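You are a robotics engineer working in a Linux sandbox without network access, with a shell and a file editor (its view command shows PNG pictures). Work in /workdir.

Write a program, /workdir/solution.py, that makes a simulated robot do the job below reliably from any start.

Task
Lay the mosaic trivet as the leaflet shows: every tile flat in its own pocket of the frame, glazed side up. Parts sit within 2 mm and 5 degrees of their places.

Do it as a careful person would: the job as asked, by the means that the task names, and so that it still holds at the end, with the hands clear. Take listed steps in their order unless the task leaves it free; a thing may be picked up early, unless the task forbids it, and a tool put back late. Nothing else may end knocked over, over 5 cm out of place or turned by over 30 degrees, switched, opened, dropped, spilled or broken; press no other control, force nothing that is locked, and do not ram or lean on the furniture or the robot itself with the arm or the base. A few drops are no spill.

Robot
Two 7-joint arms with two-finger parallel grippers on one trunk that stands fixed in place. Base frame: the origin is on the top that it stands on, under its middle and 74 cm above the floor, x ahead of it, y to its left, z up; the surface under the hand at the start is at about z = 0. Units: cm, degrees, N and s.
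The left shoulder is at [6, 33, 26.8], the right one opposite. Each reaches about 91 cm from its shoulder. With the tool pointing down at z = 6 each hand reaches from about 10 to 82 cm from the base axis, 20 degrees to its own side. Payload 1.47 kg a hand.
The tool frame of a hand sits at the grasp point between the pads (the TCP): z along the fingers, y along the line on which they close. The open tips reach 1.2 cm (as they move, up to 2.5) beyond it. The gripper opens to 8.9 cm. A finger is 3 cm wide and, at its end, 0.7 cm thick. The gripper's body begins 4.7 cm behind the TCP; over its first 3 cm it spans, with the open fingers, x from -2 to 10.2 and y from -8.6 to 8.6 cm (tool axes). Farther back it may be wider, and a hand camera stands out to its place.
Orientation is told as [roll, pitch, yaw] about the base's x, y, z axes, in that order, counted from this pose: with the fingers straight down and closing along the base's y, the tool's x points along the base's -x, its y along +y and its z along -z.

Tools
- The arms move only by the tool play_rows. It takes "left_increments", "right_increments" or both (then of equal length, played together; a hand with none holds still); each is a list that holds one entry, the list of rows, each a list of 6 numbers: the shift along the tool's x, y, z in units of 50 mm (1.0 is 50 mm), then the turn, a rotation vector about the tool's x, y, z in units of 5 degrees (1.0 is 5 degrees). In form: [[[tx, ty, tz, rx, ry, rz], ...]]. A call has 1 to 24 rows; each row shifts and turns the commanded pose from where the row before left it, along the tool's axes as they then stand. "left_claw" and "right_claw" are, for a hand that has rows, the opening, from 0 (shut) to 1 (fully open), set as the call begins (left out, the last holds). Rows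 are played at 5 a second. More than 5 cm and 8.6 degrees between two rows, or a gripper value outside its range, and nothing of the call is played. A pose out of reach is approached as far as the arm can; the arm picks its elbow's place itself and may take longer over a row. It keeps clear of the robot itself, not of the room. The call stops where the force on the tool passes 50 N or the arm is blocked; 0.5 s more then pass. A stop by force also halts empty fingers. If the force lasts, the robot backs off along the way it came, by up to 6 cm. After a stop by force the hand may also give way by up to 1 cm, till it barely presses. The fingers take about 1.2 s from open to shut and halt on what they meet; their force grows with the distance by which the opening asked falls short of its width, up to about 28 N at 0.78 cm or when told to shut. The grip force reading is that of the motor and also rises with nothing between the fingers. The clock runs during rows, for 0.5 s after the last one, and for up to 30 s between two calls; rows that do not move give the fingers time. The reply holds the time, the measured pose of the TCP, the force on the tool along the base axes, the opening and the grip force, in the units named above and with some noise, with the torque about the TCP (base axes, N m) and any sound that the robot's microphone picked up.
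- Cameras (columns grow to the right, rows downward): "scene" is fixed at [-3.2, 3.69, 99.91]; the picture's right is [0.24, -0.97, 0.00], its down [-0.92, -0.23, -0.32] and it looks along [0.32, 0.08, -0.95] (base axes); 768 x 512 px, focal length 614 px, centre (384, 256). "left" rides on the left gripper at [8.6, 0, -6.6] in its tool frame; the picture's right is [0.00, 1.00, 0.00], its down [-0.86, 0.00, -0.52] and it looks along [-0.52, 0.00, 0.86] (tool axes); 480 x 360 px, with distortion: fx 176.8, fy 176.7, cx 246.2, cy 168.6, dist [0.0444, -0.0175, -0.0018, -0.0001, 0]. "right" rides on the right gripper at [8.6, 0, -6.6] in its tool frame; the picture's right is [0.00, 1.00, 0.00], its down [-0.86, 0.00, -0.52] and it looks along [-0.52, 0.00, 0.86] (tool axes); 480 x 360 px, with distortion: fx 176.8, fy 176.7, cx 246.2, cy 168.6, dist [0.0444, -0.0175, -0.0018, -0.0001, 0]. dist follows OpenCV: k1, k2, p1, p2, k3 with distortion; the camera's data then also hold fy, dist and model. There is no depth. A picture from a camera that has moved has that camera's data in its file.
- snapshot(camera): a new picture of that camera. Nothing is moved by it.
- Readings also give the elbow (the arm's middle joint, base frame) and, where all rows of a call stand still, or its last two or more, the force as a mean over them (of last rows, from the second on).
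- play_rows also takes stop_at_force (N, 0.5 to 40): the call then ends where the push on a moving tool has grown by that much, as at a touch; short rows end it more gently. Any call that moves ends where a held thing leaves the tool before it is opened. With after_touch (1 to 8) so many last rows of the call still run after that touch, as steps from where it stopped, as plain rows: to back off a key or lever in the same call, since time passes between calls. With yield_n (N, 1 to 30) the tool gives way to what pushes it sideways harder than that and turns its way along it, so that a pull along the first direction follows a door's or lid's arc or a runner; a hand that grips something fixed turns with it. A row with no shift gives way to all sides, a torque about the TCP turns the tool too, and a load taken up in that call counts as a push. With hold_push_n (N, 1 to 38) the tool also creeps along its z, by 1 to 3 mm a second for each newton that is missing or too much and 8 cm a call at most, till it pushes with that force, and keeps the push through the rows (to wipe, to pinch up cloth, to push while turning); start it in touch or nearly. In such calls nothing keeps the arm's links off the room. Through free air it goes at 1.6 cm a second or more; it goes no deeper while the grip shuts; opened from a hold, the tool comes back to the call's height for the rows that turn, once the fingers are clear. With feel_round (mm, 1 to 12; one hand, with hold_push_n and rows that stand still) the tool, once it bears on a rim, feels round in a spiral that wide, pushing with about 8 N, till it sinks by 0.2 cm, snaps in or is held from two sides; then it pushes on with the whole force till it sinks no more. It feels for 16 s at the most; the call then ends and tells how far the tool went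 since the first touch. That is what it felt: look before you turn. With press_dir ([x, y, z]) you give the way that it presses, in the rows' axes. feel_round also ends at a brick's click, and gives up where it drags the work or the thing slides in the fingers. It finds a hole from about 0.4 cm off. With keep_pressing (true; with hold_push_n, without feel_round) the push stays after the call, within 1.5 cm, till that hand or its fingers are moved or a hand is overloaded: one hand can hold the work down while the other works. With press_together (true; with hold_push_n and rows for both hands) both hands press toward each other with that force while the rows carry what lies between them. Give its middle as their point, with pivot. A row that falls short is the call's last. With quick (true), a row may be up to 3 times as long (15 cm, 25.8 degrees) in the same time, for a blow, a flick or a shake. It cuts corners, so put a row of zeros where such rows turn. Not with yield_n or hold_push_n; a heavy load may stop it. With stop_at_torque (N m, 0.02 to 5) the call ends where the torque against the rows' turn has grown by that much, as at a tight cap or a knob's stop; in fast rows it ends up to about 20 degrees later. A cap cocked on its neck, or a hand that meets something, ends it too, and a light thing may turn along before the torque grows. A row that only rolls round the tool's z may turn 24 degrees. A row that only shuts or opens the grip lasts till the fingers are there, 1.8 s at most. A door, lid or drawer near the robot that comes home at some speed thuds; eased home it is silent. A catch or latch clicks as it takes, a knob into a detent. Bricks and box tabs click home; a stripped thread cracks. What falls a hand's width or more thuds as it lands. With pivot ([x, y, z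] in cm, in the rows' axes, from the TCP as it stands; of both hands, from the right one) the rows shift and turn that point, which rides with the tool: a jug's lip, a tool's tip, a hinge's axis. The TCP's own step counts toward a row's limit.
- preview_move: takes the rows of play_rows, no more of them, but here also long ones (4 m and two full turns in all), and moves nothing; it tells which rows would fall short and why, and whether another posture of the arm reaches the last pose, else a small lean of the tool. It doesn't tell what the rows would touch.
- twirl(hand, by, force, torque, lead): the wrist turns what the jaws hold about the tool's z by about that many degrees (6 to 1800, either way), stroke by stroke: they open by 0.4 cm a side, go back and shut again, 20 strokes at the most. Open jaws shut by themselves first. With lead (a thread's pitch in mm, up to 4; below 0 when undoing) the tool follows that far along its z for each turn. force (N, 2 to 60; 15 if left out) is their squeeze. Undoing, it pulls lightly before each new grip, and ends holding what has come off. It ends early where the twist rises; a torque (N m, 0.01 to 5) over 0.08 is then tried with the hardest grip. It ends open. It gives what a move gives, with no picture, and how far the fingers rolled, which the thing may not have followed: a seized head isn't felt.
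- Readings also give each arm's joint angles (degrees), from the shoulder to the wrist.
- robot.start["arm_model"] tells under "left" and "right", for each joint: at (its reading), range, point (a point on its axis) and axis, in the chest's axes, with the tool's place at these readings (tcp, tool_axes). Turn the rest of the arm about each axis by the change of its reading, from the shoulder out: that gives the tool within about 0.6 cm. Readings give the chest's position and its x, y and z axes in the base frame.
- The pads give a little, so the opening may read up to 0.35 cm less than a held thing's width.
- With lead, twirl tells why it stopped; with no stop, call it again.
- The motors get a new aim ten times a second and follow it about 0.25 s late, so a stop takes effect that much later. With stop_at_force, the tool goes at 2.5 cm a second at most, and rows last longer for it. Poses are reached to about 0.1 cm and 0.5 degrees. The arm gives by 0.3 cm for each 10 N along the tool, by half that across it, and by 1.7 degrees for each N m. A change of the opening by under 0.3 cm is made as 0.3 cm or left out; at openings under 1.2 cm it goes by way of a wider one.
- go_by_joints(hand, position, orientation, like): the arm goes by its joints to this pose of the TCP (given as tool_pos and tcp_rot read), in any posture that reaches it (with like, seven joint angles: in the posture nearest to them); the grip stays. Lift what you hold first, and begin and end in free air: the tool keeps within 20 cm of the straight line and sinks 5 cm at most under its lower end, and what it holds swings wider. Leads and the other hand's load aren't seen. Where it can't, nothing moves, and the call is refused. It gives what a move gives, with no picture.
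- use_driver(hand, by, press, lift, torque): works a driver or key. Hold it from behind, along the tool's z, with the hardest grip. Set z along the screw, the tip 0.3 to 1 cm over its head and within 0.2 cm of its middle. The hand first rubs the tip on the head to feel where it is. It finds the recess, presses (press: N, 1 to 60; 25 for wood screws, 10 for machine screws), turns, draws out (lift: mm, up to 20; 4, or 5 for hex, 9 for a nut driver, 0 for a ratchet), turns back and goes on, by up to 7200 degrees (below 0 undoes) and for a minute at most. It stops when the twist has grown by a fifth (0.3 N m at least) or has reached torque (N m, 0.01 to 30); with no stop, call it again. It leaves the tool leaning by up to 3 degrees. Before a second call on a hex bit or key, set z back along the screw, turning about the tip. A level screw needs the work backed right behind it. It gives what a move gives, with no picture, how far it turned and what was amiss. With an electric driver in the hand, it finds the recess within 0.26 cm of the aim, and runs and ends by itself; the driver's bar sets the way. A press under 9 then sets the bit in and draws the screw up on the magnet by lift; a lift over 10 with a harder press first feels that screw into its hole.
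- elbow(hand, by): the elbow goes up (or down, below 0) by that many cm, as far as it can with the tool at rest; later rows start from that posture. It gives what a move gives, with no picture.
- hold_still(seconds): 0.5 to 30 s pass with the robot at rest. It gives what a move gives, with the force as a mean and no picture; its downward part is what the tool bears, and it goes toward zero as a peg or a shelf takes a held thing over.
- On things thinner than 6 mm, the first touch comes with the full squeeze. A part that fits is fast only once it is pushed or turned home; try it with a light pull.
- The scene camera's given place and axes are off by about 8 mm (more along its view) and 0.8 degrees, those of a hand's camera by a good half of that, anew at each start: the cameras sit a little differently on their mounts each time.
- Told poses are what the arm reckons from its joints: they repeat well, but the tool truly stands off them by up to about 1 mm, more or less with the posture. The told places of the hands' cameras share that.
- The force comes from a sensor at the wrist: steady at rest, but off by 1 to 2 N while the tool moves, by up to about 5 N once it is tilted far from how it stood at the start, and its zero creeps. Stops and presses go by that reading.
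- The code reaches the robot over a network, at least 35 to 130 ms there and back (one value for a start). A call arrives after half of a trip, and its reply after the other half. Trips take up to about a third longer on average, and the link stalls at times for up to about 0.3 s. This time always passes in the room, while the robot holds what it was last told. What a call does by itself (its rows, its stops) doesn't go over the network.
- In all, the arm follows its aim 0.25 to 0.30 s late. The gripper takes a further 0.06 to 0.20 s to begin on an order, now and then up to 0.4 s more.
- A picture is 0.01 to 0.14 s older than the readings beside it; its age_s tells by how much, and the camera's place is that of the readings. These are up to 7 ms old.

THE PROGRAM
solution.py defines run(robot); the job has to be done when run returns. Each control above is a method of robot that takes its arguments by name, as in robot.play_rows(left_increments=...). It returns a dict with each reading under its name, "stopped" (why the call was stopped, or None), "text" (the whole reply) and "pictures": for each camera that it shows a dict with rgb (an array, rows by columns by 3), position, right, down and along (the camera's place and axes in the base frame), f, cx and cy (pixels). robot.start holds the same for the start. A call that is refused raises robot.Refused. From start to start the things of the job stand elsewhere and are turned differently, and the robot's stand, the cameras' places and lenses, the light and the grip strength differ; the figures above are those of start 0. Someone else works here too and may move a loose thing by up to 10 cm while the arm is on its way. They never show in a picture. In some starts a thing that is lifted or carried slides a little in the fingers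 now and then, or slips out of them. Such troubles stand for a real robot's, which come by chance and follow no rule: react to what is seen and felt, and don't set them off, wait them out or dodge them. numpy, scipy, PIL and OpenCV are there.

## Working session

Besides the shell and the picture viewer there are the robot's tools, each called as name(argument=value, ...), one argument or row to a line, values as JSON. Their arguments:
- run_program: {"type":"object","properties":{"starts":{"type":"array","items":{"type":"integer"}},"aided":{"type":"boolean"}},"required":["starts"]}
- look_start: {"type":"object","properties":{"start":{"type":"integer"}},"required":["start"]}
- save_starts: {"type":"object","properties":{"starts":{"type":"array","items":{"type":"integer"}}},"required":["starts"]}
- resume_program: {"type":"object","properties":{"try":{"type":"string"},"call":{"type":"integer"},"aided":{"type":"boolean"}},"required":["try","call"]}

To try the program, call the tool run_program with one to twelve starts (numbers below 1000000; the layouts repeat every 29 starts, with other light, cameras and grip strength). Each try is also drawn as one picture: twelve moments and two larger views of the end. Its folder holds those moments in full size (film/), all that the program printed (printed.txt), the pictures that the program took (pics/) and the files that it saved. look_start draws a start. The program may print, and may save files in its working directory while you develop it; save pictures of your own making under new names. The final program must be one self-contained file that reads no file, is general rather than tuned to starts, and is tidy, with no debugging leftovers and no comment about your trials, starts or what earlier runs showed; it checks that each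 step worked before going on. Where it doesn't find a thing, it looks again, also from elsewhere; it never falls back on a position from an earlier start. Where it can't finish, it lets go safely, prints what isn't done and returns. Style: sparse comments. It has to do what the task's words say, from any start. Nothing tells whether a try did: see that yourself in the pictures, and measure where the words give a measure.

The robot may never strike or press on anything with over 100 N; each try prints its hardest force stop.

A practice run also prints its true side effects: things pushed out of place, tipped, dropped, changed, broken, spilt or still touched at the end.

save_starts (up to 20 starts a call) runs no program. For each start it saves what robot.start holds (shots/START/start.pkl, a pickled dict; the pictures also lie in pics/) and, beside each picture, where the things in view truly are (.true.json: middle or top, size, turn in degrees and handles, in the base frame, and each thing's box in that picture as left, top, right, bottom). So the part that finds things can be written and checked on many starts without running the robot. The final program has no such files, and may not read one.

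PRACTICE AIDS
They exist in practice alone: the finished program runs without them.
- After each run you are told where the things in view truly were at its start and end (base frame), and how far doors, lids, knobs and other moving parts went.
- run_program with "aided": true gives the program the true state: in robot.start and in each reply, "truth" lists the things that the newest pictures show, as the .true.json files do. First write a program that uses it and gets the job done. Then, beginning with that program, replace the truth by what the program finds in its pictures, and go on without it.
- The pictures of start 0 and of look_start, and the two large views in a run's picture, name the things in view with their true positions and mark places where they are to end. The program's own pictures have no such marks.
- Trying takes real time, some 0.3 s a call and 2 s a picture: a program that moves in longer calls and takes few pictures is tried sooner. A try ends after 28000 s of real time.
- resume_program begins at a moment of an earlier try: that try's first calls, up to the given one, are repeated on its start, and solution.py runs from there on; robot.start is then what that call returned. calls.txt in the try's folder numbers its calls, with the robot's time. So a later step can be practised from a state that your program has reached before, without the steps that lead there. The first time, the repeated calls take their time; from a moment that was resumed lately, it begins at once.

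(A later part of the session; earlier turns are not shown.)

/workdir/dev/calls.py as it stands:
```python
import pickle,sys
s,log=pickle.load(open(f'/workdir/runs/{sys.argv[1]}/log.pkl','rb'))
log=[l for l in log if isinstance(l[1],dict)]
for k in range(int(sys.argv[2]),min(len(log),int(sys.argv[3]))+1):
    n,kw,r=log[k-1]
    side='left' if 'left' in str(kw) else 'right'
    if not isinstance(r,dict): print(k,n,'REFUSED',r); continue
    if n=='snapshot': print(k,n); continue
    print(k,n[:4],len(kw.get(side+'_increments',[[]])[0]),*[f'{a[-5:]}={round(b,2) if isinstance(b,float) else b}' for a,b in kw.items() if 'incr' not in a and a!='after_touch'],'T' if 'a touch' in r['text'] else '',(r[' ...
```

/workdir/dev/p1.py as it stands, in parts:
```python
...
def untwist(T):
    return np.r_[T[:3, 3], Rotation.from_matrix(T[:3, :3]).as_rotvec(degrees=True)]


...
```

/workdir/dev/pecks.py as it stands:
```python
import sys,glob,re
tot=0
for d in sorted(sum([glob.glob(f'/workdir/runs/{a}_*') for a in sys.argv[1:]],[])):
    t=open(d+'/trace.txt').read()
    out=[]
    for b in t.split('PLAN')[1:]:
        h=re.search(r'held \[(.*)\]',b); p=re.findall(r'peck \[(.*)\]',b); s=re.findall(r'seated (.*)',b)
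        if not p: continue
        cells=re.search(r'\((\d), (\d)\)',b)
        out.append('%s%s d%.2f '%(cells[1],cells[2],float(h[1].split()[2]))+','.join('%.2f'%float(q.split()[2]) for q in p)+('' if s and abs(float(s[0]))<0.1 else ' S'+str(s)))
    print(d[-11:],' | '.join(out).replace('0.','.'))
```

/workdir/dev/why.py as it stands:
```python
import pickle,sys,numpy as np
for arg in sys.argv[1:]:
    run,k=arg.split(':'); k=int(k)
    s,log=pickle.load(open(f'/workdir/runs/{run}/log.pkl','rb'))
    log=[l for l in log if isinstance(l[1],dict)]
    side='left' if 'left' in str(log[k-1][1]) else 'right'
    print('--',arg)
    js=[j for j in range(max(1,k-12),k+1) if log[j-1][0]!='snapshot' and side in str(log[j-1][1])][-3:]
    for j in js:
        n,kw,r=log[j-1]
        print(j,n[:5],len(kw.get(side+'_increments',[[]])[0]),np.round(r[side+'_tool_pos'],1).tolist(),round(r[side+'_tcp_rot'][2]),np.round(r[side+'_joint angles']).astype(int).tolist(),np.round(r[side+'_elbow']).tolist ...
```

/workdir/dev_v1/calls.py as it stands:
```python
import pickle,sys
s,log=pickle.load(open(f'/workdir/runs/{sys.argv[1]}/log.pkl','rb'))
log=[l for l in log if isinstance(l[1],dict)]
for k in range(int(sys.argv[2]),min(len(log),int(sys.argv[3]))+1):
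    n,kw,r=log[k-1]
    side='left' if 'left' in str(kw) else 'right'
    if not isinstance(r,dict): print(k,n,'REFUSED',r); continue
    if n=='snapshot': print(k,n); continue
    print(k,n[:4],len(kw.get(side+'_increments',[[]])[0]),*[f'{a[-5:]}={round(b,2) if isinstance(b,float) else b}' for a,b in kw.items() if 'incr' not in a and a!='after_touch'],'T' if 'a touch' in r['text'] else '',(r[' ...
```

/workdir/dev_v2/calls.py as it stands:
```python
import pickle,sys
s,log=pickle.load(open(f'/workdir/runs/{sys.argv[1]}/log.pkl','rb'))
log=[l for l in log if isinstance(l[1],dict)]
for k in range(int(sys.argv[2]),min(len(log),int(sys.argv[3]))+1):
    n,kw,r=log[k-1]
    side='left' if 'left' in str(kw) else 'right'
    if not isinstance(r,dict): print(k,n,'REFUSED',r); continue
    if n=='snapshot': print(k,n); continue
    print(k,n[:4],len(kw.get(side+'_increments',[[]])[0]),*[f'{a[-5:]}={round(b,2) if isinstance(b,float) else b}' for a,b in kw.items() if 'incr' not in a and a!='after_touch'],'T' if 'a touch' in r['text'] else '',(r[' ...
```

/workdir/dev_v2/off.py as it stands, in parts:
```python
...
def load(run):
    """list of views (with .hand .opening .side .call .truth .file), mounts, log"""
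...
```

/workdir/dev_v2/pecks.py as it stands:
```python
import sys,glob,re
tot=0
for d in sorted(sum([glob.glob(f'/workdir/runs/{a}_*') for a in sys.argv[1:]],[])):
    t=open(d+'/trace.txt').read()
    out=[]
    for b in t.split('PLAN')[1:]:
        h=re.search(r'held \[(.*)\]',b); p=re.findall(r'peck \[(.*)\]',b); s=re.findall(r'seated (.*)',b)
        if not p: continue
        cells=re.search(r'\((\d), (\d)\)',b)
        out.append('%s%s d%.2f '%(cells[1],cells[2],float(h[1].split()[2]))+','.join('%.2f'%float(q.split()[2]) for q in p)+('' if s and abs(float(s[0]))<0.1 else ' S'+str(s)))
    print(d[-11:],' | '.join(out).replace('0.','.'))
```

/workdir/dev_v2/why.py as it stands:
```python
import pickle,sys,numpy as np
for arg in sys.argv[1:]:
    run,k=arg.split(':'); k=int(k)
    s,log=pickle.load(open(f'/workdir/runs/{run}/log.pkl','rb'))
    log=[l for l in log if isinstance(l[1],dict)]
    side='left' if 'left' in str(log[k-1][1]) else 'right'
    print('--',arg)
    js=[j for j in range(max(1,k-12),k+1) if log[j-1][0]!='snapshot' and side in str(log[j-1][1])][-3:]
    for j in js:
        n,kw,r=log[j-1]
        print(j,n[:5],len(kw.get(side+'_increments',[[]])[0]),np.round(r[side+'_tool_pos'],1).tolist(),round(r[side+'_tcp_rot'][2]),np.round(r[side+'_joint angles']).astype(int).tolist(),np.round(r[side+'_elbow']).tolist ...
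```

run_program(
  starts=[3,4,18,36,37,38,39,41],
  aided=true,
)

```text
start 3: the program crashed; ended at 711 s after 284 calls; force stops 0; side effects: tile is still touched; picture: runs/020_start3/film.png
truly, at the start (base frame, cm): trivet frame middle [36.0, 20.0, 1.1], turned -90.0 degrees; large black tile middle [42.7, 53.7, 0.9], turned -4.0 degrees; large white tile middle [43.1, 0.6, 0.9], turned -92.0 degrees; large grey tile middle [27.3, 38.3, 0.9], turned -88.0 degrees; large black tile middle [28.5, -10.8, 0.9], turned -11.0 degrees; oblong white tile middle [42.7, 38.3, 0.9], turned -84.0 degrees; oblong black tile middle [44.5, -15.4, 0.9], turned 94.0 degrees; oblong white tile middle [32.4, 45.8, 0.9], turned 110.0 degrees; oblong black tile middle [40.4, -5.9, 0.9], turned -10.0 degrees; oblong white tile middle [27.3, 53.7, 0.9], turned -94.0 degrees; oblong grey tile middle [27.8, 2.4, 0.9], turned -13.0 degrees; small grey tile middle [40.5, 46.4, 0.9], turned -170.0 degrees; small grey tile middle [36.4, -12.1, 0.9], turned 9.0 degrees; small white tile middle [33.6, 56.6, 0.9], turned 98.0 degrees; small grey tile middle [35.5, 1.5, 0.9], turned -103.0 degrees; small black tile middle [35.0, 38.3, 0.9], turned -86.0 degrees
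truly, at the end (base frame, cm): trivet frame middle [36.0, 20.0, 1.1], turned -90.0 degrees; large black tile middle [42.7, 53.7, 0.9], turned -4.0 degrees; large white tile middle [43.1, 0.6, 0.9], turned -92.0 degrees; large grey tile middle [27.3, 38.3, 0.9], turned -88.0 degrees; large black tile middle [28.5, -10.8, 0.9], turned -11.0 degrees; oblong white tile middle [40.2, 36.7, 0.9], turned -90.0 degrees; oblong black tile middle [44.5, -15.4, 0.9], turned 94.0 degrees; oblong white tile middle [32.4, 45.8, 0.9], turned 110.0 degrees; oblong black tile middle [40.4, -5.9, 0.9], turned -10.0 degrees; oblong white tile middle [27.3, 53.7, 0.9], turned -94.0 degrees; oblong grey tile middle [27.8, 2.4, 0.9], turned -13.0 degrees; small grey tile middle [38.4, 18.7, 2.0], turned 180.0 degrees; small grey tile middle [33.2, 18.7, 2.0], turned 89.0 degrees; small white tile middle [35.8, 23.9, 2.0], turned 90.0 degrees; small grey tile middle [41.0, 13.5, 2.0], turned -90.0 degrees; small black tile middle [33.2, 16.1, 2.0], turned -90.0 degrees
[187] SLIDE [ 29.236 -16.995   1.4  ] [0.998 0.07  0.   ]
[192] Setback: a tile had to be moved first
[209] STRAY (1, 1) 3 [ 30.092 -16.99    1.362] 1 0.84 0.5
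[228] Setback: the fingers do not get down beside the tile
[243] STRAY (1, 1) 2 [ 30.14  -16.956   1.252] 4 0.8 1.0
[259] Setback: the fingers do not get down beside the tile
[270] STRAY (1, 1) 1 [ 30.143 -16.964   1.273] 3 0.89 1.0
[275] RELOCATE -0.61 [ 30.248 -16.501   3.05    0.      0.     71.466] 2.4
Traceback (most recent call last):
  File "solution.py", line 1254, in run
    _run(Proxy())
    ~~~~^^^^^^^^^
  File "solution.py", line 1201, in run
    job.work()
    ~~~~~~~~^^
  File "solution.py", line 1190, in work
    self.free(next(t for t in self.tiles if t.cells == cells and t.shade in shades))
    ~~~~~~~~~^^^^^^^^^^^^^^^^^^^^^^^^^^^^^^^^^^^^^^^^^^^^^^^^^^^^^^^^^^^^^^^^^^^^^^^
  File "solution.py", line 1103, in free
    self.relocate(tile)
    ~~~~~~~~~~~~~^^^^^^
  File "solution.py", line 1155, in relocate
    self.put_down()
    ~~~~~~~~~~~~~^^
  File "solution.py", line 1039, in put_down
    spots = [H for tray, half in self.trays for x, y, _ in grid(*(span(h - 5, 1) for h in half))
                                                                                          ^^^^
TypeError: 'numpy.float64' object is not iterable

start 4: the program crashed; ended at 583 s after 248 calls; force stops 0; side effects: tile is still touched; picture: runs/020_start4/film.png
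truly, at the start (base frame, cm): trivet frame middle [31.0, 20.0, 1.1], turned -90.0 degrees; large black tile middle [38.5, 55.1, 0.9], turned 121.0 degrees; large white tile middle [37.8, 0.0, 0.9], turned -85.0 degrees; large grey tile middle [22.3, 38.3, 0.9], turned -88.0 degrees; large black tile middle [22.5, -15.4, 0.9], turned 7.0 degrees; oblong white tile middle [37.7, 38.3, 0.9], turned -84.0 degrees; oblong black tile middle [39.6, -16.9, 0.9], turned 80.0 degrees; oblong white tile middle [30.0, 46.0, 0.9], turned -3.0 degrees; oblong black tile middle [27.8, -12.1, 0.9], turned -86.0 degrees; oblong white tile middle [24.8, 51.3, 0.9], turned -159.0 degrees; oblong grey tile middle [22.4, 0.0, 0.9], turned -7.0 degrees; small grey tile middle [35.9, 47.2, 0.9], turned 109.0 degrees; small grey tile middle [40.7, -7.7, 0.9], turned -123.0 degrees; small white tile middle [24.8, 57.4, 0.9], turned 146.0 degrees; small grey tile middle [30.1, 0.0, 0.9], turned -96.0 degrees; small black tile middle [30.0, 38.3, 0.9], turned -86.0 degrees
truly, at the end (base frame, cm): trivet frame middle [31.0, 20.0, 1.1], turned -90.0 degrees; large black tile middle [38.5, 55.1, 0.9], turned 121.0 degrees; large white tile middle [37.8, 0.0, 0.9], turned -85.0 degrees; large grey tile middle [22.3, 38.3, 0.9], turned -88.0 degrees; large black tile middle [22.5, -15.4, 0.9], turned 7.0 degrees; oblong white tile middle [37.7, 38.3, 0.9], turned -84.0 degrees; oblong white tile middle [30.0, 46.0, 0.9], turned -3.0 degrees; oblong black tile middle [27.8, -12.1, 0.9], turned -86.0 degrees; oblong white tile middle [24.8, 51.3, 0.9], turned -159.0 degrees; oblong grey tile middle [22.4, 0.0, 0.9], turned -7.0 degrees; small grey tile middle [33.4, 18.8, 2.0], turned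 90.0 degrees; small grey tile middle [40.8, -7.6, 5.2], turned -125.0 degrees; small white tile middle [24.8, 57.4, 0.9], turned 146.0 degrees; small grey tile middle [28.2, 13.5, 2.0], turned -90.0 degrees; small black tile middle [25.6, 26.5, 2.0], turned -91.0 degrees; small grey tile middle [36.0, 13.5, 2.0], turned 0.0 degrees
[189] Setback: the fingers do not get down beside the tile
[202] STRAY (1, 1) 3 [24.765 57.387  1.464] 1 0.8 0.67
[221] Setback: the fingers do not get down beside the tile
[234] STRAY (1, 1) 3 [24.768 57.378  1.423] 2 0.82 0.92
[242] RELOCATE -0.18 [ 40.769  -7.724   3.5     0.      0.    -35.8  ] 2.4
Traceback (most recent call last):
  File "solution.py", line 1254, in run
    _run(Proxy())
    ~~~~^^^^^^^^^
  File "solution.py", line 1201, in run
    job.work()
    ~~~~~~~~^^
  File "solution.py", line 1190, in work
    self.free(next(t for t in self.tiles if t.cells == cells and t.shade in shades))
    ~~~~~~~~~^^^^^^^^^^^^^^^^^^^^^^^^^^^^^^^^^^^^^^^^^^^^^^^^^^^^^^^^^^^^^^^^^^^^^^^
  File "solution.py", line 1103, in free
    self.relocate(tile)
    ~~~~~~~~~~~~~^^^^^^
  File "solution.py", line 1155, in relocate
    self.put_down()
    ~~~~~~~~~~~~~^^
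  File "solution.py", line 1039, in put_down
    spots = [H for tray, half in self.trays for x, y, _ in grid(*(span(h - 5, 1) for h in half))
                                                                                          ^^^^
TypeError: 'numpy.float64' object is not iterable

start 18: the program crashed; ended at 1863 s after 702 calls; force stops 0; side effects: tile is still touched; picture: runs/020_start18/film.png
truly, at the start (base frame, cm): trivet frame middle [31.0, 10.0, 1.1], turned -90.0 degrees; large black tile middle [37.7, 43.7, 0.9], turned -4.0 degrees; large white tile middle [37.7, -8.3, 0.9], turned -86.0 degrees; large grey tile middle [22.3, 28.3, 0.9], turned -88.0 degrees; large black tile middle [23.1, -25.3, 0.9], turned 5.0 degrees; oblong white tile middle [37.7, 28.3, 0.9], turned -84.0 degrees; oblong black tile middle [37.4, -26.9, 0.9], turned -10.0 degrees; oblong white tile middle [32.0, 35.0, 0.9], turned 25.0 degrees; oblong black tile middle [30.0, -16.0, 0.9], turned -96.0 degrees; oblong white tile middle [22.3, 43.7, 0.9], turned -94.0 degrees; oblong grey tile middle [22.3, -8.3, 0.9], turned -7.0 degrees; small grey tile middle [37.7, 36.0, 0.9], turned -83.0 degrees; small grey tile middle [40.6, -15.5, 0.9], turned 111.0 degrees; small white tile middle [29.7, 46.5, 0.9], turned -180.0 degrees; small grey tile middle [30.0, -8.3, 0.9], turned -97.0 degrees; small black tile middle [30.0, 28.3, 0.9], turned -86.0 degrees
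truly, at the end (base frame, cm): trivet frame middle [31.0, 10.0, 1.1], turned -90.0 degrees; large black tile middle [24.3, 4.8, 2.0], turned 0.0 degrees; large white tile middle [32.1, 4.8, 2.0], turned 90.0 degrees; large grey tile middle [22.3, 28.3, 0.9], turned -88.0 degrees; large black tile middle [30.3, 10.5, 6.0], turned -84.0 degrees; oblong white tile middle [29.5, 16.5, 2.0], turned 0.0 degrees; oblong black tile middle [36.0, 7.4, 2.0], turned -90.0 degrees; oblong white tile middle [24.3, 8.7, 2.0], turned 0.0 degrees; oblong black tile middle [30.8, 10.1, 2.0], turned -90.0 degrees; oblong white tile middle [34.7, 11.3, 2.0], turned -180.0 degrees; oblong grey tile middle [23.0, 15.2, 2.0], turned -90.0 degrees; small grey tile middle [28.2, 3.6, 2.0], turned 90.0 degrees; small grey tile middle [36.0, 3.5, 2.0], turned 90.0 degrees; small white tile middle [30.8, 14.0, 2.0], turned -90.0 degrees; small grey tile middle [28.2, 8.7, 2.0], turned -90.0 degrees; small black tile middle [25.6, 16.5, 2.0], turned -90.0 degrees
 black tile is missing
[116] STRAY (1, 1) 3 [36.198 -9.973  2.592] 33 0.31 0.4
[116] RELOCATE -0.67 [36.063 -9.992  4.362  0.     0.     2.896] 2.4
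[120] Setback: the fingers did not close on the tile
[133] STRAY (1, 1) 4 [30.01  -8.299  1.416] 2 0.31 0.94
[145] Setback: a small white tile is missing
[150] STRAY (1, 1) 1 [30.781 34.536  2.138] 11 0.68 0.98
[150] RELOCATE -0.66 [ 30.759  34.58    3.793   0.      0.    -65.073] 2.4
[158] Setback: the fingers did not close on the tile
[326] SLIDE [ 40.635 -15.452   1.4  ] [-1.324  0.704  0.   ]
[331] Setback: stopped in row 3 (right hand): the held thing left the tool; the commanded pose is now the measured o
[346] STRAY (1, 1) 3 [ 39.709 -14.853   1.404] 1 0.76 1.15
[367] SLIDE [ 39.783 -14.685   1.4  ] [-0.276  0.961  0.   ]
[372] Setback: stopped in row 3 (right hand): the held thing left the tool; the commanded pose is now the measured o
[389] STRAY (1, 1) 4 [ 39.419 -13.959   1.297] 0 0.7 0.5
[410] Setback: a large black tile is missing
[427] STRAY (2, 2) 4 [37.714 -8.28   1.408] 0 0.35 0.81
[570] SLIDE [ 37.305 -26.786   1.4  ] [0.75  1.299 0.   ]
[575] Setback: stopped in row 3 (right hand): the held thing left the tool; the commanded pose is now the measured o
[591] STRAY (2, 1) 3 [ 38.085 -25.808   1.268] 0 0.6 0.5
[681] Setback: the tile slipped out of the fingers
[696] STRAY (2, 2) 3 [30.317 10.485  3.412] 2 0.6 0.69
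[696] RELOCATE -0.7 [30.324 10.487  4.822  0.     0.     6.034] 5.0
Traceback (most recent call last):
  File "solution.py", line 1254, in run
    _run(Proxy())
    ~~~~^^^^^^^^^
  File "solution.py", line 1201, in run
    job.work()
    ~~~~~~~~^^
  File "solution.py", line 1181, in work
    self.fetch_stray()
    ~~~~~~~~~~~~~~~~^^
  File "solution.py", line 1094, in fetch_stray
    self.free(tile)
    ~~~~~~~~~^^^^^^
  File "solution.py", line 1103, in free
    self.relocate(tile)
    ~~~~~~~~~~~~~^^^^^^
  File "solution.py", line 1155, in relocate
    self.put_down()
    ~~~~~~~~~~~~~^^
  File "solution.py", line 1039, in put_down
    spots = [H for tray, half in self.trays for x, y, _ in grid(*(span(h - 5, 1) for h in half))
                                                                                          ^^^^
TypeError: 'numpy.float64' object is not iterable

start 36: the program ran to its end; ended at 1353 s after 520 calls; force stops 0; side effects: none; picture: runs/020_start36/film.png
truly, at the start (base frame, cm): trivet frame middle [36.0, 15.0, 1.1], turned -90.0 degrees; large black tile middle [42.7, 48.7, 0.9], turned -4.0 degrees; large white tile middle [42.7, -3.3, 0.9], turned -86.0 degrees; large grey tile middle [27.3, 33.3, 0.9], turned -88.0 degrees; large black tile middle [27.3, -18.7, 0.9], turned 7.0 degrees; oblong white tile middle [42.7, 33.3, 0.9], turned -84.0 degrees; oblong black tile middle [42.7, -18.7, 0.9], turned -96.0 degrees; oblong white tile middle [26.2, 46.5, 0.9], turned 110.0 degrees; oblong black tile middle [35.0, -11.0, 0.9], turned -96.0 degrees; oblong white tile middle [34.4, 46.2, 0.9], turned -139.0 degrees; oblong grey tile middle [27.3, -3.3, 0.9], turned -7.0 degrees; small grey tile middle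 [45.8, 41.2, 0.9], turned -120.0 degrees; small grey tile middle [40.8, -12.5, 0.9], turned -121.0 degrees; small white tile middle [33.3, 51.5, 0.9], turned 88.0 degrees; small grey tile middle [35.0, -3.3, 0.9], turned -97.0 degrees; small black tile middle [35.0, 33.3, 0.9], turned -86.0 degrees
truly, at the end (base frame, cm): trivet frame middle [36.0, 15.0, 1.1], turned -90.0 degrees; large black tile middle [39.7, 20.2, 2.0], turned 0.0 degrees; large white tile middle [37.1, 9.8, 2.0], turned -90.0 degrees; large grey tile middle [31.9, 17.6, 2.0], turned 0.0 degrees; large black tile middle [29.3, 9.8, 2.0], turned 90.0 degrees; oblong white tile middle [39.7, 16.3, 2.0], turned 180.0 degrees; oblong black tile middle [41.0, 12.4, 2.0], turned -90.0 degrees; oblong white tile middle [29.3, 13.7, 2.0], turned 180.0 degrees; oblong black tile middle [35.8, 15.0, 2.0], turned 90.0 degrees; oblong white tile middle [34.5, 21.5, 2.0], turned 0.0 degrees; oblong grey tile middle [28.0, 20.2, 2.0], turned -90.0 degrees; small grey tile middle [41.0, 8.5, 2.0], turned 90.0 degrees; small grey tile middle [38.4, 13.7, 2.0], turned -90.0 degrees; small white tile middle [28.0, 16.3, 2.0], turned 180.0 degrees; small grey tile middle [33.2, 13.7, 2.0], turned -90.0 degrees; small black tile middle [33.2, 11.1, 2.0], turned -1.0 degrees
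[182] SLIDE [28.865 52.159  1.4  ] [-0.469 -0.883  0.   ]
[189] Setback: stopped in row 3 (left hand): the held thing left the tool; the commanded pose is now the measured on
[202] STRAY (1, 1) 3 [28.668 51.513  1.389] 2 0.62 0.5
[228] SLIDE [45.901 41.203  1.4  ] [-1.915  1.607  0.   ]
[233] Setback: a tile had to be moved first
[246] STRAY (1, 1) 3 [44.303 42.51   1.368] 2 0.68 0.58
[520] The mosaic is laid.

start 37: the program ran to its end; ended at 1436 s after 570 calls; force stops 0; side effects: none; picture: runs/020_start37/film.png
truly, at the start (base frame, cm): trivet frame middle [31.0, 20.0, 1.1], turned -90.0 degrees; large black tile middle [37.7, 53.7, 0.9], turned -4.0 degrees; large white tile middle [37.7, 1.7, 0.9], turned -86.0 degrees; large grey tile middle [22.3, 38.3, 0.9], turned -88.0 degrees; large black tile middle [22.3, -13.7, 0.9], turned 7.0 degrees; oblong white tile middle [37.7, 38.3, 0.9], turned -84.0 degrees; oblong black tile middle [40.5, -11.6, 0.9], turned 143.0 degrees; oblong white tile middle [30.0, 46.0, 0.9], turned -3.0 degrees; oblong black tile middle [31.9, -9.7, 0.9], turned 12.0 degrees; oblong white tile middle [22.3, 53.7, 0.9], turned -94.0 degrees; oblong grey tile middle [22.3, 1.7, 0.9], turned -7.0 degrees; small grey tile middle [37.7, 46.0, 0.9], turned -83.0 degrees; small grey tile middle [34.6, -4.7, 0.9], turned 154.0 degrees; small white tile middle [29.8, 56.9, 0.9], turned -147.0 degrees; small grey tile middle [30.0, 1.7, 0.9], turned -97.0 degrees; small black tile middle [30.0, 38.3, 0.9], turned -86.0 degrees
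truly, at the end (base frame, cm): trivet frame middle [31.0, 20.0, 1.1], turned -90.0 degrees; large black tile middle [34.7, 25.2, 2.0], turned 0.0 degrees; large white tile middle [32.1, 14.8, 2.0], turned -89.0 degrees; large grey tile middle [26.9, 22.6, 2.0], turned 180.0 degrees; large black tile middle [24.3, 14.8, 2.0], turned -90.0 degrees; oblong white tile middle [29.5, 26.5, 2.0], turned 0.0 degrees; oblong black tile middle [36.0, 17.4, 2.0], turned 90.0 degrees; oblong white tile middle [24.3, 18.8, 2.0], turned 0.0 degrees; oblong black tile middle [30.8, 20.1, 2.0], turned 90.0 degrees; oblong white tile middle [34.7, 21.3, 2.0], turned -179.0 degrees; oblong grey tile middle [23.0, 25.2, 2.0], turned -90.0 degrees; small grey tile middle [33.4, 18.8, 2.0], turned -90.0 degrees; small grey tile middle [36.0, 13.5, 2.0], turned -180.0 degrees; small white tile middle [23.0, 21.4, 2.0], turned 180.0 degrees; small grey tile middle [28.2, 13.5, 2.0], turned -90.0 degrees; small black tile middle [25.6, 26.5, 2.0], turned -90.0 degrees
[175] SLIDE [29.721 56.858  1.4  ] [-1.398 -2.073  0.   ]
[182] Setback: a tile had to be moved first
[194] STRAY (1, 1) 3 [28.475 55.24   1.373] 2 0.77 1.02
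[226] SLIDE [ 32.739 -16.717   1.4  ] [1.272 0.795 0.   ]
[233] Setback: a tile had to be moved first
[250] STRAY (1, 1) 3 [ 34.023 -16.443   1.412] 1 0.73 0.5
[266] SLIDE [ 34.093 -16.335   1.4  ] [1.115 1.004 0.   ]
[272] Setback: stopped in row 3 (right hand): the held thing left the tool; the commanded pose is now the measured o
[282] STRAY (1, 1) 1 [ 34.979 -15.656   0.998] 6 0.84 1.0
[425] SLIDE [ 40.407 -11.536   1.4  ] [-1.854  0.749  0.   ]
[433] Setback: a tile had to be moved first
[450] STRAY (2, 1) 3 [ 38.807 -10.788   1.299] 4 0.58 0.65
[570] The mosaic is laid.

start 38: the program crashed; ended at 1276 s after 517 calls; force stops 0; side effects: tile is still touched; picture: runs/020_start38/film.png
truly, at the start (base frame, cm): trivet frame middle [31.0, 15.0, 1.1], turned -90.0 degrees; large black tile middle [38.0, 46.1, 0.9], turned 153.0 degrees; large white tile middle [37.7, -3.3, 0.9], turned -86.0 degrees; large grey tile middle [22.3, 33.3, 0.9], turned -88.0 degrees; large black tile middle [23.2, -18.8, 0.9], turned 61.0 degrees; oblong white tile middle [37.7, 33.3, 0.9], turned -84.0 degrees; oblong black tile middle [37.6, -21.0, 0.9], turned 175.0 degrees; oblong white tile middle [30.0, 41.0, 0.9], turned -3.0 degrees; oblong black tile middle [30.0, -11.0, 0.9], turned -96.0 degrees; oblong white tile middle [21.8, 45.9, 0.9], turned 31.0 degrees; oblong grey tile middle [22.3, -3.3, 0.9], turned -7.0 degrees; small grey tile middle [36.1, 38.3, 0.9], turned 177.0 degrees; small grey tile middle [41.1, -12.0, 0.9], turned -71.0 degrees; small white tile middle [31.6, 46.9, 0.9], turned -33.0 degrees; small grey tile middle [30.0, -3.3, 0.9], turned -97.0 degrees; small black tile middle [30.0, 33.3, 0.9], turned -86.0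 degrees
truly, at the end (base frame, cm): trivet frame middle [31.0, 15.0, 1.1], turned -90.0 degrees; large black tile middle [24.3, 9.8, 2.0], turned 180.0 degrees; large white tile middle [32.1, 9.8, 2.0], turned -180.0 degrees; large grey tile middle [22.3, 33.3, 5.9], turned -88.0 degrees; large black tile middle [34.7, 20.2, 2.0], turned 90.0 degrees; oblong white tile middle [34.7, 16.3, 2.0], turned 0.0 degrees; oblong black tile middle [36.0, 12.4, 2.0], turned 89.0 degrees; oblong white tile middle [24.3, 13.7, 2.0], turned 0.0 degrees; oblong black tile middle [30.8, 15.0, 2.0], turned -90.0 degrees; oblong white tile middle [29.5, 21.5, 2.0], turned 0.0 degrees; oblong grey tile middle [23.0, 20.2, 2.0], turned 90.0 degrees; small grey tile middle [33.4, 13.7, 2.0], turned 90.0 degrees; small grey tile middle [28.2, 13.7, 2.0], turned 89.0 degrees; small white tile middle [30.8, 18.9, 2.0], turned 0.0 degrees; small grey tile middle [28.2, 8.5, 2.0], turned -90.0 degrees; small black tile middle [28.2, 11.1, 2.0], turned -90.0 degrees
[192] SLIDE [ 41.053 -11.881   1.4  ] [-1.827  0.813  0.   ]
[197] Setback: stopped in row 3 (right hand): the held thing left the tool; the commanded pose is now the measured o
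[213] STRAY (1, 1) 3 [ 39.766 -11.299   1.399] 1 0.77 1.01
[434] Setback: the right arm fell short
[466] Setback: the right arm fell short
[482] RELOCATE -0.59 [  21.916   33.415    2.81    -0.      -0.    -179.839] 5.0
[486] Setback: the right arm fell short
[505] STRAY (2, 2) 3 [22.268 33.257  1.302] 3 0.7 0.83
[512] RELOCATE -0.58 [24.137 33.331  2.81   0.     0.     2.267] 5.0
Traceback (most recent call last):
  File "solution.py", line 1254, in run
    _run(Proxy())
    ~~~~^^^^^^^^^
  File "solution.py", line 1201, in run
    job.work()
    ~~~~~~~~^^
  File "solution.py", line 1190, in work
    self.free(next(t for t in self.tiles if t.cells == cells and t.shade in shades))
    ~~~~~~~~~^^^^^^^^^^^^^^^^^^^^^^^^^^^^^^^^^^^^^^^^^^^^^^^^^^^^^^^^^^^^^^^^^^^^^^^
  File "solution.py", line 1103, in free
    self.relocate(tile)
    ~~~~~~~~~~~~~^^^^^^
  File "solution.py", line 1155, in relocate
    self.put_down()
    ~~~~~~~~~~~~~^^
  File "solution.py", line 1039, in put_down
    spots = [H for tray, half in self.trays for x, y, _ in grid(*(span(h - 5, 1) for h in half))
                                                                                          ^^^^
TypeError: 'numpy.float64' object is not iterable

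start 39: the program crashed; ended at 714 s after 290 calls; force stops 0; side effects: tile is still touched; picture: runs/020_start39/film.png
truly, at the start (base frame, cm): trivet frame middle [31.0, 20.0, 1.1], turned -90.0 degrees; large black tile middle [37.7, 53.7, 0.9], turned -4.0 degrees; large white tile middle [39.0, 0.2, 0.9], turned -87.0 degrees; large grey tile middle [22.3, 38.3, 0.9], turned -88.0 degrees; large black tile middle [23.3, -14.9, 0.9], turned 6.0 degrees; oblong white tile middle [37.7, 38.3, 0.9], turned -84.0 degrees; oblong black tile middle [40.7, -16.8, 0.9], turned 56.0 degrees; oblong white tile middle [30.0, 46.0, 0.9], turned -3.0 degrees; oblong black tile middle [31.2, -7.4, 0.9], turned -98.0 degrees; oblong white tile middle [22.3, 53.7, 0.9], turned -94.0 degrees; oblong grey tile middle [23.6, 0.5, 0.9], turned -8.0 degrees; small grey tile middle [40.1, 46.3, 0.9], turned 26.0 degrees; small grey tile middle [37.3, -10.1, 0.9], turned 111.0 degrees; small white tile middle [35.2, 44.6, 0.9], turned -8.0 degrees; small grey tile middle [31.3, 0.3, 0.9], turned -98.0 degrees; small black tile middle [30.0, 38.3, 0.9], turned -86.0 degrees
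truly, at the end (base frame, cm): trivet frame middle [31.0, 20.0, 1.1], turned -90.0 degrees; large black tile middle [37.7, 53.7, 0.9], turned -4.0 degrees; large white tile middle [39.0, 0.2, 0.9], turned -87.0 degrees; large grey tile middle [22.3, 38.3, 0.9], turned -88.0 degrees; large black tile middle [23.3, -14.9, 0.9], turned 6.0 degrees; oblong white tile middle [37.7, 38.3, 0.9], turned -84.0 degrees; oblong black tile middle [40.7, -16.8, 0.9], turned 56.0 degrees; oblong white tile middle [30.7, 26.4, 5.2], turned -1.0 degrees; oblong black tile middle [31.2, -7.4, 0.9], turned -98.0 degrees; oblong white tile middle [22.3, 53.7, 0.9], turned -94.0 degrees; oblong grey tile middle [23.6, 0.5, 0.9], turned -8.0 degrees; small grey tile middle [28.2, 18.7, 2.0], turned 0.0 degrees; small grey tile middle [36.0, 13.6, 2.0], turned -180.0 degrees; small white tile middle [30.8, 24.0, 2.0], turned 0.0 degrees; small grey tile middle [28.2, 13.5, 2.0], turned -89.0 degrees; small black tile middle [28.2, 16.1, 2.0], turned -90.0 degrees
[41] Setback: the views of the frame disagree
[213] SLIDE [40.084 46.363  1.4  ] [-0.669  0.743  0.   ]
[220] Setback: stopped in row 3 (left hand): the held thing left the tool; the commanded pose is now the measured on
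[233] STRAY (1, 1) 3 [39.551 46.914  1.451] 1 0.6 0.92
[269] Setback: the tile slipped out of the fingers
[284] STRAY (2, 1) 4 [30.805 26.49   2.789] 6 0.78 0.96
[284] RELOCATE -0.46 [32.224 26.473  4.8    0.     0.    -0.663] 2.4
Traceback (most recent call last):
  File "solution.py", line 1254, in run
    _run(Proxy())
    ~~~~^^^^^^^^^
  File "solution.py", line 1201, in run
    job.work()
    ~~~~~~~~^^
  File "solution.py", line 1181, in work
    self.fetch_stray()
    ~~~~~~~~~~~~~~~~^^
  File "solution.py", line 1094, in fetch_stray
    self.free(tile)
    ~~~~~~~~~^^^^^^
  File "solution.py", line 1103, in free
    self.relocate(tile)
    ~~~~~~~~~~~~~^^^^^^
  File "solution.py", line 1155, in relocate
    self.put_down()
    ~~~~~~~~~~~~~^^
  File "solution.py", line 1039, in put_down
    spots = [H for tray, half in self.trays for x, y, _ in grid(*(span(h - 5, 1) for h in half))
                                                                                          ^^^^
TypeError: 'numpy.float64' object is not iterable

start 41: the program ran to its end; ended at 1534 s after 617 calls; force stops 0; side effects: none; picture: runs/020_start41/film.png
truly, at the start (base frame, cm): trivet frame middle [36.0, 5.0, 1.1], turned -90.0 degrees; large black tile middle [41.7, 37.2, 0.9], turned 50.0 degrees; large white tile middle [42.7, -13.3, 0.9], turned -86.0 degrees; large grey tile middle [27.3, 23.3, 0.9], turned -88.0 degrees; large black tile middle [27.3, -28.7, 0.9], turned 7.0 degrees; oblong white tile middle [42.7, 23.3, 0.9], turned -84.0 degrees; oblong black tile middle [44.3, -27.8, 0.9], turned 50.0 degrees; oblong white tile middle [35.0, 31.0, 0.9], turned -3.0 degrees; oblong black tile middle [37.6, -28.6, 0.9], turned -175.0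 degrees; oblong white tile middle [29.7, 40.2, 0.9], turned -59.0 degrees; oblong grey tile middle [27.3, -13.3, 0.9], turned -7.0 degrees; small grey tile middle [42.7, 31.0, 0.9], turned -83.0 degrees; small grey tile middle [43.3, -19.8, 0.9], turned 102.0 degrees; small white tile middle [35.0, 38.7, 0.9], turned -5.0 degrees; small grey tile middle [35.0, -13.3, 0.9], turned -97.0 degrees; small black tile middle [35.0, 23.3, 0.9], turned -86.0 degrees
truly, at the end (base frame, cm): trivet frame middle [36.0, 5.0, 1.1], turned -90.0 degrees; large black tile middle [41.7, 37.2, 0.9], turned 50.0 degrees; large white tile middle [42.7, -13.3, 0.9], turned -86.0 degrees; large grey tile middle [27.3, 23.3, 0.9], turned -88.0 degrees; large black tile middle [27.3, -28.7, 0.9], turned 7.0 degrees; oblong white tile middle [42.7, 23.3, 0.9], turned -84.0 degrees; oblong black tile middle [44.3, -27.8, 0.9], turned 50.0 degrees; oblong white tile middle [35.0, 31.0, 0.9], turned -3.0 degrees; oblong black tile middle [37.6, -28.6, 0.9], turned -175.0 degrees; oblong grey tile middle [27.3, -13.3, 0.9], turned -7.0 degrees; small grey tile middle [41.0, -1.5, 2.0], turned 0.0 degrees; small grey tile middle [33.2, 3.7, 2.0], turned 180.0 degrees; small white tile middle [28.0, 6.3, 2.0], turned -90.0 degrees; small grey tile middle [38.4, 3.7, 2.0], turned 180.0 degrees; small black tile middle [30.6, 11.5, 2.0], turned -90.0 degrees; small grey tile middle [33.0, -30.8, 0.9], turned 87.0 degrees
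[63] Setback: a small white tile is missing
[83] STRAY (1, 1) 3 [25.898 11.423  3.894] 53 0.07 0.35
[103] Setback: a small white tile is missing
[119] STRAY (1, 1) 4 [ 35.98  -23.311   1.425] 1 0.37 0.69
[131] Setback: a small white tile is missing
[141] STRAY (1, 1) 3 [35.031 38.659  1.405] 0 0.81 0.92
[291] SLIDE [ 32.434 -31.355   1.4  ] [0.5   0.866 0.   ]
[298] Setback: a tile had to be moved first
[313] STRAY (1, 1) 4 [ 33.036 -30.833   1.366] 2 0.76 0.57
[327] Setback: a oblong white tile is missing
[347] STRAY (2, 1) 4 [ 28.336 -28.239   3.915] 46 0.19 0.32
[359] Setback: a oblong white tile is missing
[373] STRAY (2, 1) 4 [45.109 10.351  2.5  ] 35 0.23 0.25
[387] Setback: a oblong white tile is missing
[399] STRAY (2, 1) 3 [ 27.227 -27.356   1.552] 2 0.28 0.61
[415] Setback: no arm reaches the place
[441] Setback: no arm reaches the place
[460] Setback: no arm reaches the place
[479] Setback: no arm reaches the place
[505] Setback: no arm reaches the place
[526] Setback: no arm reaches the place
[551] Setback: no arm reaches the place
[573] Setback: no arm reaches the place
[592] Setback: no arm reaches the place
[615] Setback: no arm reaches the place
[617] Not done: no arm reaches the place. Tiles still to lay: large black, oblong white, oblong grey, large grey, sm
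```

```bash
cd /workdir && python dev/pecks.py 020 | cut -c1-520; grep -E "survey|Setb" runs/020_start41/trace.txt | head -9 | sed 's/np.float..//g; s/[ ]//g' | cut -c1-260;  grep -E "survey|Setb" runs/020_start18/trace.txt | head -5 | sed 's/np.float..//g; s/[ ]//g' | cut -c1-260; grep -c slipped runs/020_*/trace.txt | tr '\n' ' '
```

```text
020_start18 11 d.66 .09 | 11 d.70 .12 | 11 d.71 .32 | 11 d.66 .08 | 11 d.65 .26 | 11 d.66 .68,.65,.66,.70 | 11 d.69 .31 | 11 d.63 .24 | 21 d.60 .59 | 21 d.66 .69 | 21 d.70 .70 | 21 d.74 .76,.74,.75 | 21 d.64 .67 | 21 d.63 .65,.65 | 22 d.61 .66 | 22 d.62 .66
/020_start3 11 d.65 .08 | 11 d.66 .09 | 11 d.70 .11 | 11 d.64 .24 | 11 d.65 .26 | 11 d.72 .72 | 11 d.67 .68,.67
020_start36 11 d.68 .09 | 11 d.63 .06 | 11 d.67 .09 | 11 d.64 .23 | 11 d.67 .29 | 11 d.65 .67,.67,.65 | 11 d.64 .24 | 11 d.63 .24 | 21 d.65 .66,.66,.66 | 21 d.64 .62 | 21 d.59 .57,.58,.59,.58 | 21 d.66 .65 | 21 d.64 .67,.65,.66 | 21 d.66 .66 | 22 d.64 .67,.67,.66 | 22 d.61 .61,.64,.63 | 22 d.58 .62,.62 | 22 d.67 .70,.69,.67
020_start37 11 d.68 .07 | 11 d.67 .09 | 11 d.62 .22 | 11 d.67 .26 | 11 d.68 .08 | 11 d.65 .63,.63 | 11 d.59 .21 | 11 d.58 .57,.58,.56,.56 | 21 d.59 .61,.60 | 21 d.62 .60,.62 | 21 d.64 .63 | 21 d.67 .67,.66,.65,.65 | 21 d.65 .66 | 21 d.67 .67 | 22 d.61 .63 | 22 d.61 .61 | 22 d.61 .63,.61 | 22 d.64 .66
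020_start38 11 d.60 .02 | 11 d.60 .01 | 11 d.69 .09 | 11 d.71 .31 | 11 d.65 .29 | 11 d.64 .25 | 11 d.65 .68,.65 | 11 d.61 .61 | 21 d.66 .72 | 21 d.61 .63 | 21 d.66 .67 | 21 d.65 .65 | 21 d.66 .66 | 21 d.65 .65 | 22 d.57 .58,.59 | 22 d.62 .62 | 22 d.64 .68
020_start39 11 d.71 .14 | 11 d.65 .08 | 11 d.61 .21 | 11 d.69 .07 | 11 d.64 .23 | 11 d.72 .44 | 11 d.66 .64 | 11 d.68 .73
/020_start4 11 d.64 .07 | 11 d.69 .10 | 11 d.71 .28 | 11 d.64 .03 | 11 d.62 .21 | 11 d.64 .63,.62
020_start41 11 d.65 .05 | 11 d.75 .15 | 11 d.67 .07 | 11 d.66 .25 | 11 d.63 .64 | 11 d.60 .22 | 11 d.67 .33
[52]survey[34.14230.933]0[((2,1),1.24,12.7),((2,1),1.24,7.8),((1,1),0.86,6.3),((2,2),0.67,5.1),((1,1),0.19,5.0)]
[54]survey[34.50731.018]0[((2,1),1.23,12.1),((2,1),1.21,7.6),((1,1),0.85,6.3),((1,1),0.18,5.3),((2,2),0.65,4.6)]
[56]survey[34.507-20.982]0[((1,1),1.21,8.2),((2,1),0.73,6.1),((2,2),1.14,5.3),((1,1),0.8,4.8),((2,2),0.17,4.2),((2,1),0.21,4.1),((1,1),0.75,4.0),((1,1),0.77,3.3),((2,1),0.22,2.4)]
[60]survey[34.807-20.983]45[((1,1),1.21,10.1),((1,1),0.78,8.5),((2,1),0.21,6.3),((2,2),1.2,6.2),((2,1),0.19,4.6),((1,1),0.77,4.0),((2,1),0.74,4.0),((1,1),0.76,3.9),((2,2),0.18,2.7)]
[63]survey[34.14230.933]45[((2,1),1.24,12.7),((2,1),1.24,8.5),((1,1),0.2,6.2),((1,1),0.88,6.1),((1,1),0.19,5.2),((2,2),0.7,3.9)]
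[63]Setback:asmallwhitetileismissing
[88]survey[34.807-21.133]-45[((1,1),1.2,9.1),((2,1),0.73,7.3),((2,2),1.14,6.7),((1,1),0.76,5.8),((1,1),0.77,5.0),((2,2),0.16,3.4),((1,1),0.76,3.3),((2,1),0.19,3.3),((2,1),0.22,2.1)]
[90]survey[34.14230.933]-45[((2,1),1.24,12.6),((2,1),1.23,8.0),((1,1),0.2,5.9),((1,1),0.86,5.8),((1,1),0.18,5.0),((2,2),0.66,4.1)]
[92]survey[34.5075.018]-45[((1,1),0.21,8.5),((2,1),1.23,6.2),((2,2),1.23,4.7),((2,1),0.74,1.9)]
[53]survey[29.19635.236]0[((2,1),1.18,10.5),((2,1),1.16,8.3),((1,1),0.91,6.0),((2,2),0.93,5.0),((1,1),0.22,4.3),((1,1),0.26,4.1)]
[55]survey[29.47636.039]0[((2,1),1.1,9.6),((2,1),1.1,6.4),((1,1),0.96,6.3),((1,1),0.25,4.9),((1,1),0.29,4.6),((2,2),0.96,4.6)]
[57]survey[29.476-15.961]0[((1,1),1.18,10.5),((2,1),0.84,5.4),((2,2),1.11,3.8),((2,1),0.26,3.8),((1,1),0.88,3.4),((2,2),0.28,3.3),((1,1),0.9,3.0),((1,1),0.87,2.9),((2,1),0.29,2.8)]
[61]survey[29.776-15.961]45[((1,1),1.22,10.6),((1,1),0.89,5.0),((2,2),1.2,4.8),((2,1),0.26,4.5),((1,1),0.92,4.4),((2,1),0.83,4.1),((1,1),0.89,4.0),((2,1),0.23,2.7),((2,2),0.27,2.3)]
[64]survey[29.19635.236]45[((2,1),1.14,9.9),((2,1),1.14,7.4),((1,1),0.94,5.7),((2,2),0.84,5.0),((1,1),0.23,4.3)]
runs/020_start18/trace.txt:1 runs/020_start3/trace.txt:0 runs/020_start36/trace.txt:0 runs/020_start37/trace.txt:0 runs/020_start38/trace.txt:0 runs/020_start39/trace.txt:1 runs/020_start4/trace.txt:0 runs/020_start41/trace.txt:0 
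```

```bash
cd /workdir && cat > /tmp/t.py <<'E'
import sys; sys.path.insert(0,'/workdir/dev')
from off import *
views,mounts,log=load('020_start41')
ims=[]
for v in views:
    if v.call in (54,56,63,90):
        print(v.call,untwist(v.hand))
        im=v.rgb[...,::-1].copy(); im[...,2]+=50*(1-v.seen); ims.append(im.clip(0,255).astype(np.uint8))
cv2.imwrite('v/a.png',np.vstack([np.hstack(ims[:2]),np.hstack(ims[2:4])]))
E
python /tmp/t.py
```

```text
54 [ 39.51  22.38  20.     0.     0.   -60.3 ]
56 [ 31.88  -19.44   19.91    0.052   0.195 -29.9  ]
63 [ 36.82   21.22   20.      0.17   -0.131 -75.3  ]
90 [ 36.68   21.3    19.9     0.02   -0.151 -74.9  ]
```

View /workdir/v/a.png

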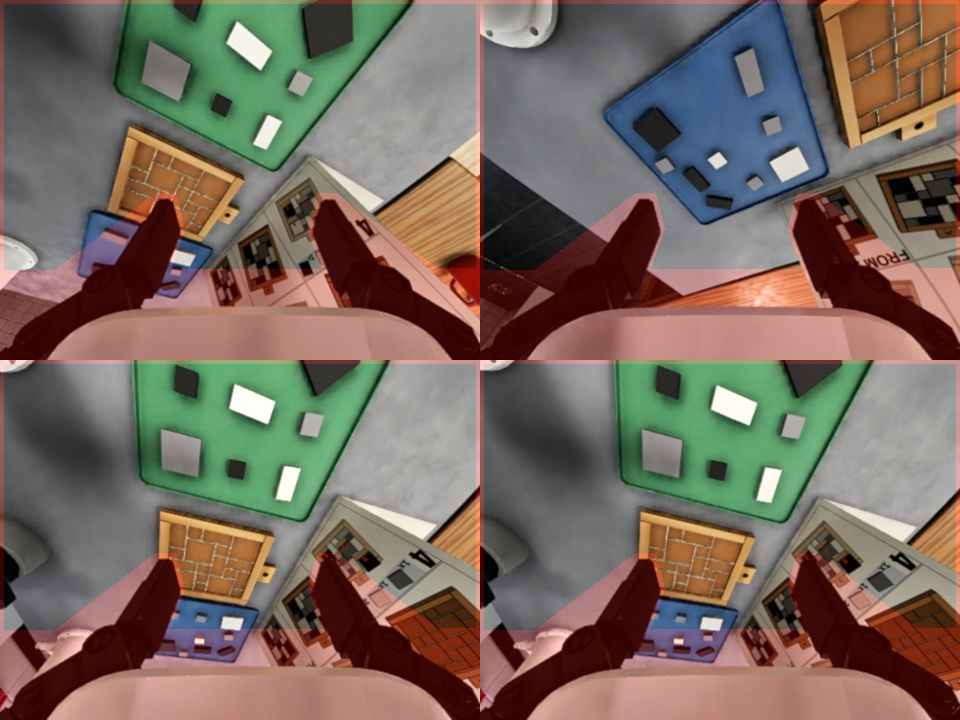

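```bash
cd /workdir && grep -E "^\[(17[5-9]|18.|20[5-9]|21.|22[01])\]" runs/020_start4/trace.txt | grep -v survey | cut -c1-120; python dev/calls.py 020_start4 189 189; python dev/calls.py 020_start4 221 221; grep -E "^\[(21[5-9]|22.|25.)\]" runs/020_start3/trace.txt | grep -v survey | cut -c1-120; python dev/calls.py 020_start3 228 228;python dev/calls.py 020_start3 259 259; python dev/why.py 020_start38:434 020_start38:466 020_start38:486 | cut -c1-220; grep PLAN runs/020_start38/trace.txt | tail -3; python - <<'E'
import pickle,numpy as np
for r in ('020_start4','020_start3'):
    s,log=pickle.load(open(f'runs/{r}/log.pkl','rb'))
    for l in log:
        if l[0]=='stray': print([(T[:2,3].round(2).tolist(),round(float(np.degrees(np.arctan2(T[1,0],T[0,0]))),1),round(float(h),2)) for T,h in l[2][3]])
E
```

```text
[178]   seated -0.02
[179] PLAN left True (1, 1) white [24.708 57.329] [-6.5  1.3] 0 0 8.3
[183]   look [24.8   57.436 56.113] 1.0 white 1.25 1.2 22.2
[189] Setback: the fingers do not get down beside the tile
[213] PLAN left True (1, 1) white [24.701 57.48 ] [-6.5  1.3] 270 0 8.3
[215]   look [ 24.787  57.438 146.205] 1.0 white 1.29 1.26 21.1
[221] Setback: the fingers do not get down beside the tile
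189 play 19 force=3 T  [24.8, 57.42, 3.59] [0.0, -0.1, 56.2] [-0.9, -0.5, 3.0] 3.04 0.0
221 play 18 force=3 T  [24.87, 57.4, 3.57] [0.2, 0.3, 56.4] [-1.2, -0.4, 2.8] 3.07 0.1
[218] PLAN right False (1, 1) white [ 30.08  -17.004] [-6.5  1.3] 270 0 8.3
[222]   look [ 30.111 -16.984 156.561] 1.0 white 1.27 1.27 17.9
[228] Setback: the fingers do not get down beside the tile
[253]   look [ 30.088 -16.998 156.513] 1.0 white 1.42 1.27 17.4
[259] Setback: the fingers do not get down beside the tile
228 play 18 force=3 T  [30.13, -16.99, 3.58] [-0.1, 0.0, 66.7] [-1.8, -0.6, 3.2] 3.08 0.1
259 play 19 force=3 T  [30.11, -16.95, 3.55] [-0.1, 0.4, 66.4] [-1.6, -0.3, 2.6] 3.04 0.0
-- 020_start38:434
432 play_ 3 [34.7, 20.3, 6.8] 0 [36, 41, 32, 92, -25, 54, -104] [23.0, -17.0, 46.0] []
433 play_ 24 [23.9, 28.5, 6.8] -112 [65, 44, 12, 81, -10, 56, 11] [15.0, -11.0, 44.0] ['row 18 (row 18: the arm would meet the other arm; short by 0.9 cm and 7.0 degrees)']
434 play_ 3 [23.9, 28.5, 6.8] -112 [65, 44, 12, 81, -10, 56, 11] [15.0, -11.0, 44.0] ['row 1 (row 1: the arm would meet the other arm; short by 0.9 cm and 7.0 degrees)']
-- 020_start38:466
458 play_ 5 [32.7, -65.2, 29.7] -100 [-20, -13, -27, 118, -6, 74, -125] [3.0, -34.0, 56.0] []
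465 play_ 24 [25.4, -6.1, 16.4] -114 [12, -29, 41, 149, 23, 56, -30] [-5.0, -32.0, 54.0] []
466 play_ 18 [20.3, 22.4, 9.5] -154 [37, 37, 46, 101, -32, 56, 70] [20.0, -18.0, 48.0] ['row 12 (row 12: the arm would meet the other arm; short by 0.4 cm and 1.0 degrees)']
-- 020_start38:486
484 go_by 0 [33.0, -65.2, 30.0] -100 [-48, -12, -2, 117, 0, 74, -130] [5.0, -33.0, 57.0] []
485 play_ 24 [26.1, -3.8, 15.7] -123 [-14, -39, 64, 144, 40, 63, -34] [-9.0, -25.0, 51.0] []
486 play_ 16 [22.6, 28.8, 7.9] -172 [55, 46, 28, 80, -23, 60, 79] [18.0, -12.0, 44.0] ['row 13 (row 13: the arm would meet the other arm; short by 2.1 cm and 4.0 degrees)']
[411] PLAN right False (2, 2) black [ 23.296 -18.541] [5.2 5.2] 90 0 7.0
[432] PLAN right False (2, 2) grey [22.298 33.362] [-2.6  2.6] 0 0 4
[462] PLAN right False (2, 2) grey [22.426 33.396] [-2.6  2.6] 270 0 4
[([29.33, 47.02], 90.1, 14.1), ([29.83, -7.65], 90.2, 13.27)]
[([29.33, 47.02], 90.1, 14.1), ([29.98, -7.8], -179.8, 13.35)]
[([35.13, 46.42], -0.1, 13.8), ([34.58, -6.86], 83.5, 13.82)]
[([35.13, 46.42], -0.1, 13.8), ([34.58, -6.86], 83.5, 13.82)]
[([35.13, 46.42], -0.1, 13.8), ([34.58, -6.86], 83.5, 13.82)]
```

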